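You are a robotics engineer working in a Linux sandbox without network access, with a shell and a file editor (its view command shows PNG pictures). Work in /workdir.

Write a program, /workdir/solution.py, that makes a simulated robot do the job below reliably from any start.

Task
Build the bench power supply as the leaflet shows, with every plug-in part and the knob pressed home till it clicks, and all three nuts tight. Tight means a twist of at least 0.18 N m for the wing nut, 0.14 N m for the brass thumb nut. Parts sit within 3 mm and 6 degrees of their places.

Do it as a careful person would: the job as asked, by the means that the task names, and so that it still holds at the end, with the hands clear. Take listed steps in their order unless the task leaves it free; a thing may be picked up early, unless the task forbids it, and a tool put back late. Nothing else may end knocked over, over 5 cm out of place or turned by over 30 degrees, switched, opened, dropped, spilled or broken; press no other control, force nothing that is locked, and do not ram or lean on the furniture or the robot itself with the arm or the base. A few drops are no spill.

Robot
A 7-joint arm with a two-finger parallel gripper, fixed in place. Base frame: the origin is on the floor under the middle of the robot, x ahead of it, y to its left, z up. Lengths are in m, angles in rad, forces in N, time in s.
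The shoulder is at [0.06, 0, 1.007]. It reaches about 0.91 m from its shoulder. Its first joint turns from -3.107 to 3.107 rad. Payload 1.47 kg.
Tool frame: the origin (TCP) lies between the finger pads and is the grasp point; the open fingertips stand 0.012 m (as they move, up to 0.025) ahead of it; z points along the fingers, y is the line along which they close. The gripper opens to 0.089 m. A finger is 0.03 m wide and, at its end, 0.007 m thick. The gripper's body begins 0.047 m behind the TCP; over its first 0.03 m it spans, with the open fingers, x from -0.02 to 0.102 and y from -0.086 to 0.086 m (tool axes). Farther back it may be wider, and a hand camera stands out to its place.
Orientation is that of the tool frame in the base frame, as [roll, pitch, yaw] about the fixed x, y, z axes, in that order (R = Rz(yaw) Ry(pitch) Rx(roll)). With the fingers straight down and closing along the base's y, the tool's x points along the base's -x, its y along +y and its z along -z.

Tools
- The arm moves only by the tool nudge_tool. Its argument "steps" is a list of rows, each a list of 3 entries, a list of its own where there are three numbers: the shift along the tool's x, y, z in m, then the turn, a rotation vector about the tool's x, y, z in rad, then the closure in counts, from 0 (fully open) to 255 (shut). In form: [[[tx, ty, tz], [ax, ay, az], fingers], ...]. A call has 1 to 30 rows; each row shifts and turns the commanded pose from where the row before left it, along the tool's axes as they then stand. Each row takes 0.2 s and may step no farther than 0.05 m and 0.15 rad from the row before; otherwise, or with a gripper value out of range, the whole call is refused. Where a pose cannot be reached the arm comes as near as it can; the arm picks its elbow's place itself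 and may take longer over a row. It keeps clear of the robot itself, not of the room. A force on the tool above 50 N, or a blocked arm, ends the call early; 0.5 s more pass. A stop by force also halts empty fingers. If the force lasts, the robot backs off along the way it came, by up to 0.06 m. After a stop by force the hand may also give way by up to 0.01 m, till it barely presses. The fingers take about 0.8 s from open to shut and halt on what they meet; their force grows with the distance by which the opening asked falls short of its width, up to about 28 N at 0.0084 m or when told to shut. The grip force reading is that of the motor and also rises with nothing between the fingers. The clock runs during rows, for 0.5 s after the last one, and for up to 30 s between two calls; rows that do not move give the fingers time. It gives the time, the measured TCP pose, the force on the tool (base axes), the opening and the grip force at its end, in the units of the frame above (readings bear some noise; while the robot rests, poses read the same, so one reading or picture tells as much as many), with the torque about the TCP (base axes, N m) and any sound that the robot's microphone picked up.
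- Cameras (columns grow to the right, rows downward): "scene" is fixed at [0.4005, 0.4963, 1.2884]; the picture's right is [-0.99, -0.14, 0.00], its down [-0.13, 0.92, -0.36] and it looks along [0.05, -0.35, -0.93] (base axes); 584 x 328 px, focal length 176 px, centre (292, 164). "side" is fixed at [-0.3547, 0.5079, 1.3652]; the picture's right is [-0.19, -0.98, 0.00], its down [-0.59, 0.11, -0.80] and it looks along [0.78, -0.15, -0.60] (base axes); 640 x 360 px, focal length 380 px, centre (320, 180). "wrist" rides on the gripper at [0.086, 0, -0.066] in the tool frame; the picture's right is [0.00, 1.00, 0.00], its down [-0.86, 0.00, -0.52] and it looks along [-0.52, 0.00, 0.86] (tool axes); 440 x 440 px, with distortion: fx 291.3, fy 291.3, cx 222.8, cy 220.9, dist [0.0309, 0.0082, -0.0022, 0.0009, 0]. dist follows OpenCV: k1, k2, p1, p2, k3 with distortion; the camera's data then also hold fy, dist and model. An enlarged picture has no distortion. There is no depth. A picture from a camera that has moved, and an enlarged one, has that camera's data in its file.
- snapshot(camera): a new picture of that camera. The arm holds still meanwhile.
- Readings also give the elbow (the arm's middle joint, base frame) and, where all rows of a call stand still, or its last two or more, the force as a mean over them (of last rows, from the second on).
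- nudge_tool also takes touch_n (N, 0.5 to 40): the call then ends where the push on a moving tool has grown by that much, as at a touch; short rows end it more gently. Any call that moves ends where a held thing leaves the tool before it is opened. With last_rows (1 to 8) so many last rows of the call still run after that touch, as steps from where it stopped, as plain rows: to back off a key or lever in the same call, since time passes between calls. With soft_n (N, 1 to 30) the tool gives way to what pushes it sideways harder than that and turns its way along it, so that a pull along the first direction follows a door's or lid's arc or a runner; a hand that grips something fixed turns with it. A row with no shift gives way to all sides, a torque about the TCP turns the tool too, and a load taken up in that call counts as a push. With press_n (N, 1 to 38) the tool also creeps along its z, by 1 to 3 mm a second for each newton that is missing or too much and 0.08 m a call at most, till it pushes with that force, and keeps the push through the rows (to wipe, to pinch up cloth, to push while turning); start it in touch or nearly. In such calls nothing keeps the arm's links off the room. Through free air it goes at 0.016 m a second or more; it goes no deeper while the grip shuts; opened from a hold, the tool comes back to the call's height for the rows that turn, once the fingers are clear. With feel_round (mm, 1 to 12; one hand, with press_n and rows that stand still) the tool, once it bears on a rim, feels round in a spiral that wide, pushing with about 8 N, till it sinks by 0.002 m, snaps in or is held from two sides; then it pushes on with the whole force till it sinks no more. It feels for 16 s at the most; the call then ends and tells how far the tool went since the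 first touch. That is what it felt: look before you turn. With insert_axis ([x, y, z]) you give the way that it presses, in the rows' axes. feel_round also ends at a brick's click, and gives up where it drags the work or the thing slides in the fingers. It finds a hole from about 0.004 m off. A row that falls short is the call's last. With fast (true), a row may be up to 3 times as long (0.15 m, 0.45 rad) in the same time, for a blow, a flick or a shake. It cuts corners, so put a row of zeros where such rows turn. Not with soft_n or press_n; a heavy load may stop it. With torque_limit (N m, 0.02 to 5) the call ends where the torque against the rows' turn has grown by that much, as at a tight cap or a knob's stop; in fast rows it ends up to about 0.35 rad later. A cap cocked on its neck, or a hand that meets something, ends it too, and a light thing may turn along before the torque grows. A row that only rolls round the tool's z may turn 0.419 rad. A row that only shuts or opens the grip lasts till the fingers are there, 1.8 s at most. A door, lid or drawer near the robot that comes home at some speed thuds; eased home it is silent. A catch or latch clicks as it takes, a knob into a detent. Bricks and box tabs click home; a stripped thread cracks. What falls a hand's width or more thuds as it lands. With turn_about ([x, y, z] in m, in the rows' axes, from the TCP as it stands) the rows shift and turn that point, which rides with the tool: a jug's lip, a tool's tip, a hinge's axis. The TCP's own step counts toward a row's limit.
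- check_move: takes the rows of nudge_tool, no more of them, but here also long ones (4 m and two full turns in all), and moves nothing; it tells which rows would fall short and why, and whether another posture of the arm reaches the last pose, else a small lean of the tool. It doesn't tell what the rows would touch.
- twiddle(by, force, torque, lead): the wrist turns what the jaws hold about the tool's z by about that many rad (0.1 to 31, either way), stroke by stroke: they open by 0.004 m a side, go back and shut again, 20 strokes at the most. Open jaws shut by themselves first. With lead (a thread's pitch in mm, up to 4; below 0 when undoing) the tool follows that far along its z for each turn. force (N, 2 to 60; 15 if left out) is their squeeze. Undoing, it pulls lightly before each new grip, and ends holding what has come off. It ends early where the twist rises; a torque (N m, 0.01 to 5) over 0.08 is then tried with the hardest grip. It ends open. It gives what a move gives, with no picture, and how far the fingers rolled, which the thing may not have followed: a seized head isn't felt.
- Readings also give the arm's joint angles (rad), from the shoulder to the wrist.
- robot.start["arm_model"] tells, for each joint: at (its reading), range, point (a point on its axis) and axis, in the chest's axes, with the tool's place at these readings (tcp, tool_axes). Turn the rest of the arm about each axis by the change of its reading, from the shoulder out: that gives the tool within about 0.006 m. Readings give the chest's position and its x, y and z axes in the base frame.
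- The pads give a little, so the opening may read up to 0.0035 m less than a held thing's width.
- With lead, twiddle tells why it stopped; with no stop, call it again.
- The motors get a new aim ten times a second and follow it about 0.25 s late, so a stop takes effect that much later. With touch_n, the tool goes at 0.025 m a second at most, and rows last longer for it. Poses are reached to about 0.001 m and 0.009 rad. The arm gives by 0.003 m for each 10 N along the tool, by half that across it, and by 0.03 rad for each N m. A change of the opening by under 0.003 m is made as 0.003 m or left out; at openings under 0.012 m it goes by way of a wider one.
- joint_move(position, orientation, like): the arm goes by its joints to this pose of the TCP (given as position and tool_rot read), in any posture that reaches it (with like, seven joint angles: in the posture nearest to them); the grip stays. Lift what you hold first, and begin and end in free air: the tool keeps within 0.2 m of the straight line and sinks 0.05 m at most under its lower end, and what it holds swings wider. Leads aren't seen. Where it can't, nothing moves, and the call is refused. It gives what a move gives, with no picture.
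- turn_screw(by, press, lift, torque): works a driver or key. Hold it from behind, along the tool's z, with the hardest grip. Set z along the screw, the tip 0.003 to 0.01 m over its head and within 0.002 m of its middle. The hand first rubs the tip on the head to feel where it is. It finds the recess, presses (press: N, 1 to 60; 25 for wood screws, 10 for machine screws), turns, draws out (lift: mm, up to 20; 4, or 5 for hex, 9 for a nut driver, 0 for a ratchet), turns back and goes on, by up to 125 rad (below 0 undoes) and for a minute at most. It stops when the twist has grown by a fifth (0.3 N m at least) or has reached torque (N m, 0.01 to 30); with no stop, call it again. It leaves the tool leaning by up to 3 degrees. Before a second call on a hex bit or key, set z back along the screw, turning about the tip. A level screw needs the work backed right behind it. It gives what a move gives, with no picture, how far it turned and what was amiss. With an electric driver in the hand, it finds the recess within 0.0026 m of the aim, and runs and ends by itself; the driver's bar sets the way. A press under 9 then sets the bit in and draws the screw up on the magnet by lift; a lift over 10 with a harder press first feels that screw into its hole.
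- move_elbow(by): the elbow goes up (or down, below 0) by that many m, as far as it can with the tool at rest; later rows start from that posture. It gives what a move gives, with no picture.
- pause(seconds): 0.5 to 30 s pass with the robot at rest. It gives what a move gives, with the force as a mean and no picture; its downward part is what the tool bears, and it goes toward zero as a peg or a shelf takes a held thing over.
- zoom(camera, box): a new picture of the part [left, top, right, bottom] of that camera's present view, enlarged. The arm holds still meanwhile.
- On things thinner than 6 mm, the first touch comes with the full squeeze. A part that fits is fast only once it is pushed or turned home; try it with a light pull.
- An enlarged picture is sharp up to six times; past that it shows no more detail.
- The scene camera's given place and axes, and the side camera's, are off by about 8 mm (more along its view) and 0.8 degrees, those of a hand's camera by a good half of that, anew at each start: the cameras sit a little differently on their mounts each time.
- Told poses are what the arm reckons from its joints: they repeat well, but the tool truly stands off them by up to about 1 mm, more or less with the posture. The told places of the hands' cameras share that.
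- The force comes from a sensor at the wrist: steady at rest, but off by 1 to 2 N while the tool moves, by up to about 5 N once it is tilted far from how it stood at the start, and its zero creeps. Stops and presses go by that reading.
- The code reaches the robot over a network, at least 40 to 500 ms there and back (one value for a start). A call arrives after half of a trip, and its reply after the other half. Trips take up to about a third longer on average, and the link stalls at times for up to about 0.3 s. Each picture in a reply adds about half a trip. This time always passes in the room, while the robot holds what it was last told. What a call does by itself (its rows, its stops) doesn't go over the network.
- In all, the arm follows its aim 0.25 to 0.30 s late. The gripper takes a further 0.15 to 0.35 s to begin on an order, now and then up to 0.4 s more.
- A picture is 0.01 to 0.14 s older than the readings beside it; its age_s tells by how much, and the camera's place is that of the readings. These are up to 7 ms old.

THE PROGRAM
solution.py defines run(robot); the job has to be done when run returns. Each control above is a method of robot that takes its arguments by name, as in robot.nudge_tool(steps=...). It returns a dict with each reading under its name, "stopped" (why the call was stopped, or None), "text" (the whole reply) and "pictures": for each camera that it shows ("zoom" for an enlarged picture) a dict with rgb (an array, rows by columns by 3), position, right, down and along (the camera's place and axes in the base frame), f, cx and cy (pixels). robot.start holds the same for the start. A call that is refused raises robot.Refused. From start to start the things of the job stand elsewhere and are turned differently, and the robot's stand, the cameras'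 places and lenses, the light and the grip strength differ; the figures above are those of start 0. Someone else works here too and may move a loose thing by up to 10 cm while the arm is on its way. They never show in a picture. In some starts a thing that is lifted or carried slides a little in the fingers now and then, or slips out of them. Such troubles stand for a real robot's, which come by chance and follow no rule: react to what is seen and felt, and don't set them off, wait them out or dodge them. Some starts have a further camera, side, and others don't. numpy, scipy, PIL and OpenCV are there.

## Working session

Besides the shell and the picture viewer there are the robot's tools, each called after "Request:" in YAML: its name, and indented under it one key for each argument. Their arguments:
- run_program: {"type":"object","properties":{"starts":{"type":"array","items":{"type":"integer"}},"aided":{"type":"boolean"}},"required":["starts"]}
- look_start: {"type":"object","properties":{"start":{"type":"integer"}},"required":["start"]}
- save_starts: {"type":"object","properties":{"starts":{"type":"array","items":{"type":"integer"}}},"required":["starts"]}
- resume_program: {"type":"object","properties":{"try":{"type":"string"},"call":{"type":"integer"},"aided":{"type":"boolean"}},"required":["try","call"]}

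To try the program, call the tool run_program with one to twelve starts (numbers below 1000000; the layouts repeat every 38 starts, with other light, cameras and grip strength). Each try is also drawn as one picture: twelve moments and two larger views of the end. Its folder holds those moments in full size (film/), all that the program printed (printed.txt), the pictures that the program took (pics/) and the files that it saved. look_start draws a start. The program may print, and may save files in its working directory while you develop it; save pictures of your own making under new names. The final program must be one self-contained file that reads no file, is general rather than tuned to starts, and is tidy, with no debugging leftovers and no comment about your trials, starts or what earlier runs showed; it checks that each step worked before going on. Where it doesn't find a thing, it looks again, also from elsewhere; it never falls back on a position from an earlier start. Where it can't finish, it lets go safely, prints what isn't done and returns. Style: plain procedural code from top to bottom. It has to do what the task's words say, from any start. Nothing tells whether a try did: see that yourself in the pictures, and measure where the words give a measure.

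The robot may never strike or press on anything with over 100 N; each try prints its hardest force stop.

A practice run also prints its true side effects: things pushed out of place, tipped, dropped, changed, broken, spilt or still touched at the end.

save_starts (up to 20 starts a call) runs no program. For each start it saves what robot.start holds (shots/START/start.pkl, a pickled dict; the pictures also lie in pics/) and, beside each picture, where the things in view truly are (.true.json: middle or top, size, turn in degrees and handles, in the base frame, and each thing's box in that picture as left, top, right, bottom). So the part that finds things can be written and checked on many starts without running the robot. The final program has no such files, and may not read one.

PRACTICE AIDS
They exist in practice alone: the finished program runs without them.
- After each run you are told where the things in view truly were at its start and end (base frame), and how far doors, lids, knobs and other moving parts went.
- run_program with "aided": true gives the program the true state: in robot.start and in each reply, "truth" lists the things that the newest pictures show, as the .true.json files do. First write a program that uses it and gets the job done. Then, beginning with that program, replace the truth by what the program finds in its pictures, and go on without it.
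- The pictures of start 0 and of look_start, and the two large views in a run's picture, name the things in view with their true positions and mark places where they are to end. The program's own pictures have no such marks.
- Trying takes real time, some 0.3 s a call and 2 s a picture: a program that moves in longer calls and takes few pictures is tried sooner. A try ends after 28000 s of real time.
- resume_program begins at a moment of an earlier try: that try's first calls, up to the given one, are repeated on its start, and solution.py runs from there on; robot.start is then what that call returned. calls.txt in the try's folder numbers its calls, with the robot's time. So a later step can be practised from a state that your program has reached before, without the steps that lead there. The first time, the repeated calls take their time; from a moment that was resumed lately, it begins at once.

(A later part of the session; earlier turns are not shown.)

```bash
cd /workdir; ls; wc -l src/*.py; ls tmp | head -80
```

```text
build.sh
pics
runs
shots
solution.py
src
start0
tmp
   157 src/a_geom.py
   303 src/b_models.py
   161 src/c_edges.py
   319 src/d_find.py
   219 src/e_arm.py
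   251 src/f_look.py
   233 src/g_plan.py
   237 src/h_hand.py
   227 src/i_mount.py
   122 src/j_job.py
    69 src/y_debug.py
    21 src/z_arm.py
    28 src/z_dev.py
    24 src/z_exp.py
    18 src/z_main.py
    10 src/z_survey.py
  2399 total
23:30 views keep only rgb + int8 tables (180 MB peak). hidden() rays ended beyond the eye (bug, fixed). Plate fit must not change z. drag() fallback added. off.py: loadc(run,call), callview(job,run,call), zooms().
V0.pkl
a.txt
b.txt
c0496.pkl
cal0.npy
cal0_rigid.npy
calib0.py
close.py
col1.pkl
col2.pkl
cs.py
dims.py
dims1.py
dims2.py
dims3.py
dims4.py
dims5.py
dims6.py
e1.py
e2.py
ed.py
f_new.pkl
f_old.pkl
grip.py
hs.py
ins.py
lg.sh
lib0.py
m_a.png
m_b.png
m_c.png
mont.py
mosaic.py
off.py
old
ortho.py
q1.py
q2.py
q3.py
q4.py
q5.py
q6.py
res.log
runfind.sh
sh.py
sol_old.py
src_023
src_024
src_025
sv
t.png
t1.py
t10.py
t11.py
t2.png
t2.py
t3.png
t3.py
t4.py
t5.py
t6.py
t7.py
t8.py
t9.py
t_0.png
t_1.png
t_7.png
t_9.png
t_bins.py
t_cal.py
t_cal2.py
t_cal3.py
t_col.py
t_col2.py
t_dbg.py
t_find.py
t_find2.py
t_lab.py
t_list.py
t_mem.py
```

```bash
cd /workdir; cat src/a_geom.py src/b_models.py
```

```text
from contextlib import suppress

import cv2
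import numpy as np
from scipy.spatial.transform import Rotation

UP = np.array([0.0, 0.0, 1.0])
OPEN = 89.0


# ---------------------------------------------------------------- poses

def unit(v):
    v = np.asarray(v, float)
    return v / np.maximum(np.linalg.norm(v, axis=-1, keepdims=True), 1e-12)


def turn(axis, degrees):
    return Rotation.from_rotvec(unit(axis) * np.radians(degrees)).as_matrix()


def frame(position=(0, 0, 0), axes=np.eye(3)):
    pose = np.eye(4)
    pose[:3, :3], pose[:3, 3] = axes, position
    return pose


def inverse(pose):
    return frame(-pose[:3, :3].T @ pose[:3, 3], pose[:3, :3].T)


def apply(pose, points):
    return np.asarray(points, float) @ pose[:3, :3].T + pose[:3, 3]


def shifted(pose, offset):
    return frame(offset) @ pose


def raised(pose, height):
    return shifted(pose, UP * height)


def twist(step):
    """The pose made by a shift (mm) and a rotation vector (rad)."""
    return frame(step[:3], Rotation.from_rotvec(step[3:]).as_matrix())


def rotation_vector(axes):
    return Rotation.from_matrix(axes[:3, :3]).as_rotvec()


def degrees_between(a, b):
    return np.degrees(np.arccos(np.clip(unit(a) @ unit(b), -1, 1)))


def swing(a, b):
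    """The shortest rotation that takes direction a to direction b."""
    return turn(np.cross(a, b), degrees_between(a, b))


# ---------------------------------------------------------------- shapes

def prism(low, high, colour, fillet=0.0):
    """A convex solid between two rings of corners."""
    low, high = np.array(low, float), np.array(high, float)
    middle = (low.mean(0) + high.mean(0)) / 2
    sides = np.cross(np.roll(low, -1, 0) - low, high - low)
    cap = np.cross(low[1] - low[0], low[2] - low[1])
    normals = unit(np.vstack([sides, cap, cap]))
    anchors = np.vstack([low, low[0], high[0]])
    normals *= np.sign(np.sum(normals * (anchors - middle), 1))[:, None]
    return dict(low=low, high=high, normals=normals, offsets=np.sum(normals * anchors, 1),
                colour=colour, fillet=fillet)


def box(x, y, z, colour, fillet=0.0, at=(0, 0)):
    """A box of x by y, from z[0] up to z[1]."""
    ring = np.array([[-x, -y], [x, -y], [x, y], [-x, y]]) / 2 + at
    return prism(np.c_[ring, [z[0]] * 4], np.c_[ring, [z[1]] * 4], colour, fillet)


def rod(diameter, z, colour, fillet=0.0, at=(0, 0), top=None, sides=28):
    """A cylinder, or a cone's stump if its top has another diameter."""
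    angles = (np.arange(sides) + 0.5) * 2 * np.pi / sides
    ring = np.c_[np.cos(angles), np.sin(angles)] / 2
    return prism(np.c_[ring * diameter + at, [z[0]] * sides],
                 np.c_[ring * (top or diameter) + at, [z[1]] * sides], colour, fillet)


def moved(solids, pose):
    return [dict(s, low=apply(pose, s['low']), high=apply(pose, s['high']), normals=s['normals'] @ pose[:3, :3].T,
                 offsets=s['offsets'] + s['normals'] @ (pose[:3, 3] @ pose[:3, :3])) for s in solids]


def inside(solids, points, margin=0.0):
    found = np.zeros(len(points), bool)
    for s in solids:
        found |= (s['normals'] @ np.transpose(points) - s['offsets'][:, None]).max(0) < margin
    return found


def hidden(solids, points, eye):
    """Which points have one of the solids between them and the eye."""
    rays = eye - points
    found = np.zeros(len(points), bool)
    for s in solids:
        room = s['offsets'][:, None] - 0.05 - s['normals'] @ points.T
        rate = s['normals'] @ rays.T
        reach = room / np.where(np.abs(rate) < 1e-9, 1e-9, rate)
        enter = np.where(rate < 0, reach, 0.0).max(0)
        leave = np.where(rate >= 0, reach, 1.0).min(0)
        found |= np.maximum(enter, 0.0) < np.minimum(leave, 1.0)
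    return found


def edge_samples(solids, spacing):
    """Rows of point, direction, the two faces' normals, fillet, length and offset along all edges."""
    rows = []
    for s in solids:
        low, high, normals, n = s['low'], s['high'], s['normals'], len(s['low'])
        for i in range(n):
            j = (i + 1) % n
            for a, b, other in ((low[i], low[j], n), (high[i], high[j], n + 1),
                                (low[i], high[i], (i - 1) % n)):
                length = np.linalg.norm(b - a)
                count = max(1, int(length / spacing + 0.37))
                if length > 0.3:
                    rest = np.r_[(b - a) / length, normals[i], normals[other], s['fillet'],
                                 length / count, 0, 0, 0]
                    rows += [np.r_[a + (b - a) * (k + 0.5) / count, rest] for k in range(count)]
    rows = np.array(rows)
    return rows[~inside(solids, rows[:, :3], -0.1)]


def face_samples(solids, spacing):
    """Points on the outside of the solids, with their normals times their areas and colours."""
    points, areas, colours = [], [], []
    for s in solids:
        low, high, n = s['low'], s['high'], len(s['low'])
        quads = [(low[i], low[(i + 1) % n], high[(i + 1) % n], high[i], i) for i in range(n)]
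        for ring, face in ((low, n), (high, n + 1)):
            quads += [(ring[i], ring[i + 1], ring[n - 2 - i], ring[n - 1 - i], face)
                      for i in range(n // 2 - 1)]
        for a, b, c, d, face in quads:
            whole = np.linalg.norm(np.cross(c - a, d - b)) / 2
            count = max(1, round(whole / spacing ** 2))
            order = np.arange(count)[:, None]
            u, v = (order + 0.5) / count, ((order + len(points)) * 0.618034) % 1
            u, v = (u, v) if np.linalg.norm(b - a) > np.linalg.norm(d - a) else (v, u)
            area = whole / count
            points.append((a + (b - a) * u) * (1 - v) + (d + (c - d) * u) * v)
            areas += [s['normals'][face] * area] * len(u)
            colours += [s['colour']] * len(u)
    points, areas, colours = np.vstack(points), np.array(areas), np.array(colours)
    outer = ~inside(solids, points + 0.02 * unit(areas))
    return points[outer], areas[outer], colours[outer]


# ---------------------------------------------------------------- the kit and the bench
# A part's frame has its origin in the middle of the face it sits on, and its axes as mounted.

def pins(x, y, places):
    return [box(x, y, (-6, 0), 'steel', at=place) for place in places]


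def hole(diameter, z, at=(0, 0), colour='hole'):
    return rod(diameter, (z - 0.05, z + 0.05), colour, at=at, sides=16)


def relay(colour):
    return [box(21, 28, (0, 5), 'black', 0.8), box(21, 28, (5, 34), colour, 1.0),
            box(12.4, 4, (34, 34.8), 'black', at=(0, 9)),
            *pins(5, 1.6, [(-5, 7), (5, 7)]), *pins(1.6, 5.6, [(0, -7)])]


def fuse(colour):
    return [box(29, 9, (0, 19), colour, 0.7), box(29, 10.2, (19, 22), colour, 0.5),
            *pins(8, 1.6, [(-8.5, 0), (8.5, 0)])]


def wing(side):
    ring = [(5, 2.3), (8.9, 2.3), (16, 10.3), (16, 16.7), (10, 16.7), (5, 8.2)]
    return prism([(side * x, -1.5, z) for x, z in ring], [(side * x, 1.5, z) for x, z in ring],
                 'steel')


def kind(solids, colour, symmetry, grips, **more):
    """symmetry: like turns about z (0 if round). grips: closing axis, width, z from and to,
    half breadth of the face that the pads meet, and its x and y if it is off the middle."""
    return dict(dict(solids=solids, colour=colour, symmetry=symmetry, grips=grips, holders=[],
                     spins=symmetry == 0, reversible=False, squeeze=OPEN, slack=4.0), **more)


RELAY_GRIPS = [('y', 28, 0, 34, 10.5), ('x', 21, 0, 34, 14), ('z', 40.4, 14.2, 14.2, 2)]
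FUSE_GRIPS = [('y', 10.2, 0, 22, 14.5), ('x', 29, 0, 22, 4.5), ('z', 28, 8, 8, 1)]
KINDS = {
    'rubber pad': kind([rod(54, (0, 2.6), 'rubber', 0.4, sides=32), hole(7, 2.6), hole(7, 0)],
                       'rubber', 0, [('x', 54, 0, 2.6, 0)], reversible=True, squeeze=4.0),
    'transformer': kind([rod(50.2, (0, 4), 'copper', top=58.2, sides=32),
                         rod(58.2, (4, 24), 'copper', sides=32),
                         rod(58.2, (24, 28), 'copper', top=50.2, sides=32),
                         rod(28, (-0.05, 28.05), 'core')],
                        'copper', 0, [('x', 58.2, 4, 24, 0), ('z', 28, 14, 14, 25)],
                        reversible=True),
    'clamp disc': kind([rod(48, (0, 2), 'black', sides=32), rod(47.4, (2, 6), 'steel', 0.3, sides=32),
                        hole(7, 6), hole(7, 0)], 'steel', 0, [('x', 48, 0, 6, 0)]),
    'wing nut': kind([rod(13.6, (0, 8.5), 'steel', 0.5), hole(6.5, 0), hole(6.5, 8.5),
                      wing(-1), wing(1)],
                     'steel', 2, [('y', 3, 13, 16.7, 13), ('x', 31.6, 10.3, 16.7, 0, 0, -1.5),
                                  ('z', 16.7, 8.3, 8.3, 2)], spins=True),
    'capacitor': kind([rod(22.8, (0, 1.1), 'blue', top=25), rod(25, (1.1, 2), 'blue'),
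                       rod(25.04, (2, 6.1), 'steel'), rod(25, (6.1, 30.8), 'blue'),
                       rod(25.04, (30.8, 35), 'yellow'), rod(25, (35, 41), 'blue'),
                       rod(25, (41, 42), 'blue', top=23), rod(19.7, (42, 42.3), 'steel')],
                      'blue', 0, [('x', 25, 2, 41, 0), ('z', 42.3, 21, 21, 9)]),
    'rectifier': kind([box(28, 28, (0, 11), 'black', 0.8), box(28, 28, (11, 14), 'steel'),
                       *[box(1.6, 28, (14, 30), 'steel', at=(x, 0))
                         for x in np.linspace(-13.2, 13.2, 6)],
                       *pins(6, 1.6, [(-8, -8), (8, -8), (-8, 8), (8, 8)])],
                      'steel', 2, [('x', 28, 0, 30, 14), ('y', 28, 0, 30, 14), ('z', 36, 12, 12, 7)]),
    'terminal block': kind([box(13, 31, (0, 23), 'green', 0.7),
                            *pins(2, 2, [(0, -10), (0, 0), (0, 10)]),
                            *[rod(5.6, (23, 23.3), 'steel', at=(0, y), sides=12) for y in (-10, 0, 10)]],
                           'green', 2, [('x', 13, 0, 23, 15.5), ('y', 31, 0, 23, 6.5), ('z', 29.3, 8.6, 8.6, 1)],
                           holders=[(345, 30)]),
    'regulator card': kind([box(12, 60, (0, 10), 'black', 0.3),
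                            box(1.6, 58, (10, 52.2), 'card', at=(-4, 0)),
                            box(9.2, 26, (18.3, 50.8), 'black', 0.3, at=(1.4, 13.9)),
                            *[box(7.3, 9, (39.3, 49.1), 'blue', 0.7, at=(0.45, y)) for y in (-8.1, -20.1)],
                            box(7.3, 9, (20.3, 30), 'yellow', 0.7, at=(0.45, -15)),
                            *pins(1.6, 17, [(0, 14)]), *pins(1.6, 27, [(0, -13)])],
                           'card', 1, [('x', 10.8, 22, 50.8, 8, 0.6, 7), ('y', 60, 0, 10, 5)],
                           holders=[(345, 130)]),
    'orange relay': kind(relay('orange'), 'orange', 1, RELAY_GRIPS, slack=6.8),
    'white relay': kind(relay('white'), 'white', 1, RELAY_GRIPS, slack=6.8),
    'purple relay': kind(relay('purple'), 'purple', 1, RELAY_GRIPS, slack=6.8),
    'red fuse': kind(fuse('red'), 'red', 2, FUSE_GRIPS, slack=6.8, holders=[(-200, 90), (-200, 145)]),
    'yellow fuse': kind(fuse('yellow'), 'yellow', 2, FUSE_GRIPS, slack=6.8, holders=[(-200, 90), (-200, 145)]),
    'spacer': kind([rod(14, (0, 35), 'white', 0.7), hole(5.8, 0), hole(5.8, 35)], 'white', 0,
                   [('x', 14, 0, 35, 0), ('z', 35, 17.5, 17.5, 5)], reversible=True),
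    'meter panel': kind([box(180, 40, (0, 6), 'black'), box(52, 28, (6, 13), 'white', 0.5, at=(-22, 0)),
                         box(44, 20, (13, 13.05), 'red', at=(-22, 0)),
                         rod(11.6, (6, 8), 'steel', at=(34, 0), sides=12),
                         rod(6, (8, 17.3), 'steel', 0.7, at=(34, 0), sides=16),
                         hole(6.3, 6, (-75, 0)), hole(6.3, 6, (75, 0))],
                        'red', 1, [('y', 40, 0, 6, 20)], mark=(-22, 0, 13)),
    'knob': kind([rod(22.1, (0, 10.5), 'red'), rod(22.1, (10.5, 14.5), 'red'),
                  rod(22.1, (14.5, 17), 'red', top=19), hole(6.5, 0)],
                 'red', 0, [('x', 22.1, 0, 15, 0), ('z', 17, 8.5, 8.5, 8)]),
    'thumb nut': kind([rod(12.7, (0, 3), 'brass'), rod(19.5, (3, 11.6), 'brass'),
                       rod(19.5, (11.6, 13), 'brass', top=18.2), hole(5.6, 0), hole(5.6, 13)],
                      'brass', 0, [('x', 19.8, 3, 12, 0), ('z', 13, 6.5, 6.5, 5)]),
}

# The leaflet's steps in their order: the part, its seat, how it is fixed, and how far above its
# seat it meets its stud or socket.
LEAFLET = [
    ('rubber pad', (-97, 209, 12), 'slide', 45), ('transformer', (-97, 209, 14.6), 'slide', 42.4),
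    ('clamp disc', (-97, 209, 42.6), 'slide', 14.4), ('wing nut', (-97, 209, 48.6), 'screw', 8.4),
    ('capacitor', (20, 216, 12), 'plug', 12.2), ('capacitor', (64, 216, 12), 'plug', 12.2),
    ('rectifier', (-30, 216, 20), 'plug', 8),
    ('terminal block', (116, 132, 20), 'plug', 8), ('regulator card', (114, 206, 20), 'plug', 8),
    ('orange relay', (-12, 158, 20), 'plug', 8), ('white relay', (26, 158, 20), 'plug', 8),
    ('purple relay', (64, 158, 20), 'plug', 8),
    ('yellow fuse', (-62, 144, 20), 'plug', 8), ('red fuse', (-108, 144, 20), 'plug', 8),
    ('spacer', (-75, 100, 12), 'slide', 47), ('spacer', (75, 100, 12), 'slide', 47),
    ('meter panel', (0, 100, 47), 'slide', 12),
    ('thumb nut', (-75, 100, 53), 'screw', 6), ('thumb nut', (75, 100, 53), 'screw', 6),
    ('knob', (34, 100, 55), 'plug', 9.3),
]

BOARD_MIDDLE = np.array([0.0, 162.3, 12.0])
SOCKETS = [
    *[box(26.8, 33.8, (12, 28), 'black', at=(x, 158)) for x in (-12, 26, 64)],
    *[box(34.8, 14.8, (12, 28), 'black', at=(x, 144)) for x in (-108, -62)],
    box(33.8, 33.8, (12, 28), 'ivory', at=(-30, 216)),
    box(17.9, 65.9, (12, 28), 'ivory', at=(114, 206)),
    box(18.8, 36.8, (12, 28), 'card', at=(116, 132)),
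    *[rod(31.2, (12, 24.2), 'mirror', at=(x, 216)) for x in (20, 64)],
    *[hole(28.7, 24.2, (x, 216), 'mirror') for x in (20, 64)],
    *[rod(4.9, (12, 59), 'mirror', 1.0, at=(x, 100), sides=12) for x in (-75, 75)],
    rod(5.9, (12, 57), 'mirror', 1.0, at=(-97, 209), sides=12),
]
BOARD = [box(268, 170, (0, 10), 'steel', at=BOARD_MIDDLE[:2]),
         box(262, 164, (10, 12), 'board', at=BOARD_MIDDLE[:2])]
HOLDERS = [
    *[box(27, 34, (0, 8), 'black', at=(x, 215)) for x in (200, 260, 320)],
    *[box(35, 15, (0, 8), 'black', at=(-200, y)) for y in (90, 145)],
    box(19, 37, (0, 8), 'black', at=(345, 30)), box(34, 34, (0, 8), 'black', at=(-265, 210)),
    box(18, 66, (0, 8), 'black', at=(345, 130)),
]
RESTS = [
    *[box(20, 8, (0, 6), 'wood', at=(x, y)) for x in (-124, 124) for y in (73, 251.5)],
    *[box(8, 20, (0, 6), 'wood', at=(x, y)) for x in (-139, 139) for y in (86, 238.5)],
    *[rod(5.5, (0, 10), 'wood', at=(x, 69), sides=8) for x in (187, 241)],
    *[rod(30, (0, 10), 'wood', at=(-340, y)) for y in (30, 210)],
    *[rod(5.5, (10, 18), 'wood', at=(-340, y), sides=8) for y in (30, 210)],
    *[box(24, 46, (0, 10), 'wood', at=(x, 0)) for x in (-50, 50)],
]
DESK_TOP = -11.0
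GROUND = [box(1310, 600, (-30, DESK_TOP - 0.1), 'wood', at=(211, 218)),
          box(872, 590, (-20, DESK_TOP), 'mat', at=(-2, 217)),
          box(792, 305, (DESK_TOP, -0.1), 'wood', at=(0, 108.5)),
          box(786, 299, (-1, 0), 'plate', at=(0, 108.5))]
FURNITURE = [
    prism([(-214, 277, -11), (214, 277, -11), (214, 430, -11), (-214, 430, -11)],
          [(-214, 423, 255), (214, 423, 255), (214, 430, 255), (-214, 430, 255)], 'any'),
    box(296, 230, (-11, 80), 'any', at=(378, 392)), box(210, 220, (-11, 82), 'any', at=(-333, 400)),
    box(190, 215, (-11, 28), 'any', at=(600, 100)), box(300, 300, (-11, 36), 'any', at=(572, -237)),
    box(240, 260, (-11, 150), 'any', at=(600, -240)), box(1400, 40, (-11, 900), 'any', at=(100, 530)),
]


def make_shape(solids, spacing, samples=450):
    """Solids with samples of their edges and of their coloured faces."""
    corners = np.vstack([np.vstack([s['low'], s['high']]) for s in solids])
    middle = (corners.min(0) + corners.max(0)) / 2
    area = np.linalg.norm(face_samples(solids, 5)[1], axis=1).sum()
    points, areas, colours = face_samples(solids, np.sqrt(area / samples))
    shown = np.isin(colours, MATERIALS) & ~inside(solids, points + 4.2 * unit(areas))
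    edges = edge_samples(solids, spacing)
    hull = np.vstack([edges[::len(edges) // 90 + 1, :3], corners[::len(corners) // 70 + 1]])
    return dict(solids=solids, edges=edges, corners=corners, middle=middle,
                radius=np.linalg.norm(corners - middle, axis=1).max(),
                hull=hull, body=hull[hull[:, 2] > -0.1],
                faces=(points[shown].astype('f4'), areas[shown].astype('f4'),
                       np.array([MATERIALS.index(c) for c in colours[shown]])))


def make_parts():
    """One record for each part of the leaflet; its pose is None until it has been found."""
    shapes = {name: {**info, **make_shape(info['solids'], 2.5 if name == 'meter panel' else 1.2)}
              for name, info in KINDS.items()}
    return [dict(name=name, shape=shapes[name], seat=frame(seat), fixing=fixing, entry=entry,
                 pose=None, last=np.zeros(3), failed=[], misses=0, searches=0, sought=False,
                 placed=False, done=False)
            for name, seat, fixing, entry in LEAFLET]


def middle_of(part):
    return apply(part['pose'], part['shape']['middle'])


def lose(part, place):
    """Notes that the part is no longer known to be anywhere, and where it was last."""
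    part.update(pose=None, last=place, placed=False, sought=False)


def solids_of(parts):
    return [s for p in parts if p['pose'] is not None for s in moved(p['shape']['solids'], p['pose'])]


def others(job, part=None):
    return [p for p in job['parts'] if p is not part and p is not job['held']]


def fixtures(job):
    return HOLDERS + RESTS + moved(BOARD + SOCKETS, job['board'])


# ---------------------------------------------------------------- the hand

LENS = frame((86.45, 0, -66.25), np.array([[0, 1, 0], [-0.8563, 0, -0.5165], [-0.5165, 0, 0.8563]]).T)


def tip_depth(gap):
    """How far the fingertips stand ahead of the TCP."""
    return 25.0 - 0.0108 * (gap / 2 - 9.8) ** 2


def finger_solids(gap):
    tip, solids = tip_depth(gap), []
    for side in (-1, 1):
        solids += [box(32, 8, (tip - 40, tip + 0.5), 'any', at=(0, side * (gap / 2 + 3.5))),
                   box(19, 8, (tip - 45, tip - 7), 'any', at=(0, side * (gap / 2 + 10.5))),
                   box(30, 45, (-80, tip - 39), 'any', at=(0, side * (gap / 2 + 24)))]
    return solids


def lattice(xs, ys, zs):
    return np.stack(np.meshgrid(xs, ys, zs), -1).reshape(-1, 3).astype(float)


def finger_points(width, gap):
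    """Points round the fingers as they close from this gap on a thing of this width."""
    tip = max(tip_depth(width), tip_depth(gap))
    pad = np.linspace(width / 2 + 0.7, gap / 2 + 7, 5)
    back = gap / 2 + np.array([10.5, 13.5])
    one = np.vstack([
        lattice(np.linspace(-13.5, 13.5, 10), pad, [tip]),
        lattice([-15.5, 15.5], pad, tip - np.array([2, 5, 8, 12, 16, 21, 27, 33, 39])),
        lattice([-7, -2, 2, 7], back, [tip - 8]),
        lattice([-8.5, 8.5], back, tip - np.array([11, 17, 24, 32])),
        *[lattice([-14, 0, 14], [gap / 2 + y], [tip - z])
          for y, z in ((10, 39), (17, 41), (23, 47), (30, 51), (37, 53), (44, 55))]])
    return np.vstack([one, one * [1, -1, 1]])


BODY_POINTS = np.vstack([
    lattice(np.linspace(-23, 23, 5), np.linspace(-48, 48, 9), [-47]),
    *[lattice([-x, x], np.linspace(-48, 48, 9), [z]) for x, z in ((27, -62), (30, -80), (36, -115))],
    lattice([-54, -42], [-18, -6, 6, 18], [-79, -100, -121]),
    *[lattice([x], [-12, 0, 12], [z])
      for x, z in ((74, -76), (84, -67), (94, -61), (101, -72), (108, -83), (60, -92), (48, -102))],
    *[lattice([50 * np.cos(a)], [50 * np.sin(a)], [-150, -190]) for a in np.arange(12) * np.pi / 6]])
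SIGHT_POINTS = LENS[:3, 3] + np.linspace(0.1, 0.85, 16)[:, None] * ((0, 0, 14) - LENS[:3, 3])


# ---------------------------------------------------------------- room to move

MAP_CORNER = np.array([-620.0, -300.0])
MAP_SIZE = (860, 1340)
MARGINS = (0.7, 1.5, 3.0, 5.0)


def draw_heights(heights, solids):
    for s in solids:
        corners = np.vstack([s['low'], s['high']])[:, :2] - MAP_CORNER
        x0, y0 = np.maximum(np.floor(corners.min(0)).astype(int), 0)
        x1, y1 = np.minimum(np.ceil(corners.max(0)).astype(int) + 1, MAP_SIZE[::-1])
        if x1 <= x0 or y1 <= y0:
            continue
        x, y = np.meshgrid(np.arange(x0, x1) + MAP_CORNER[0], np.arange(y0, y1) + MAP_CORNER[1])
        top, bottom = np.full(x.shape, 1e4), np.full(x.shape, -1e4)
        for (nx, ny, nz), offset in zip(s['normals'], s['offsets']):
            level = (offset + 0.3 * np.hypot(nx, ny) - nx * x - ny * y) / (nz if abs(nz) > 1e-6 else 1e-6)
            top, bottom = (np.minimum(top, level), bottom) if nz >= -1e-6 else (top, np.maximum(bottom, level))
        patch = heights[y0:y1, x0:x1]
        patch[:] = np.where(top >= bottom, np.maximum(patch, top), patch)
    return heights


def widen(heights, margin):
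    reach = int(np.ceil(margin))
    x, y = np.meshgrid(*[np.arange(-reach, reach + 1)] * 2)
    return cv2.dilate(heights, (np.hypot(x, y) <= margin + 0.35).astype('u1'))


def height_maps(job, part=None):
    """The height of all things but this part and the held one, widened by each of the margins."""
    heights = draw_heights(job['ground'].copy(), fixtures(job) + solids_of(others(job, part)) + job['felt'])
    return {margin: widen(heights, margin) for margin in (*MARGINS, 9.0)}


def cell(x, y):
    left, front = (MAP_CORNER - 0.5).tolist()
    return (np.clip(y - front, 0, MAP_SIZE[0] - 1).astype('i4') * MAP_SIZE[1]
            + np.clip(x - left, 0, MAP_SIZE[1] - 1).astype('i4'))


def height_at(heights, points):
    return heights.take(cell(points[..., 0], points[..., 1]))


def headroom(heights, poses, points):
    """How far the points could sink, at each of the poses, before they touch."""
    x, y, z = (np.asarray(poses, 'f4')[..., i, :] @ np.vstack([points.T, np.ones(len(points))]).astype('f4')
               for i in range(3))
    return (z - heights.take(cell(x, y))).min(-1)
```

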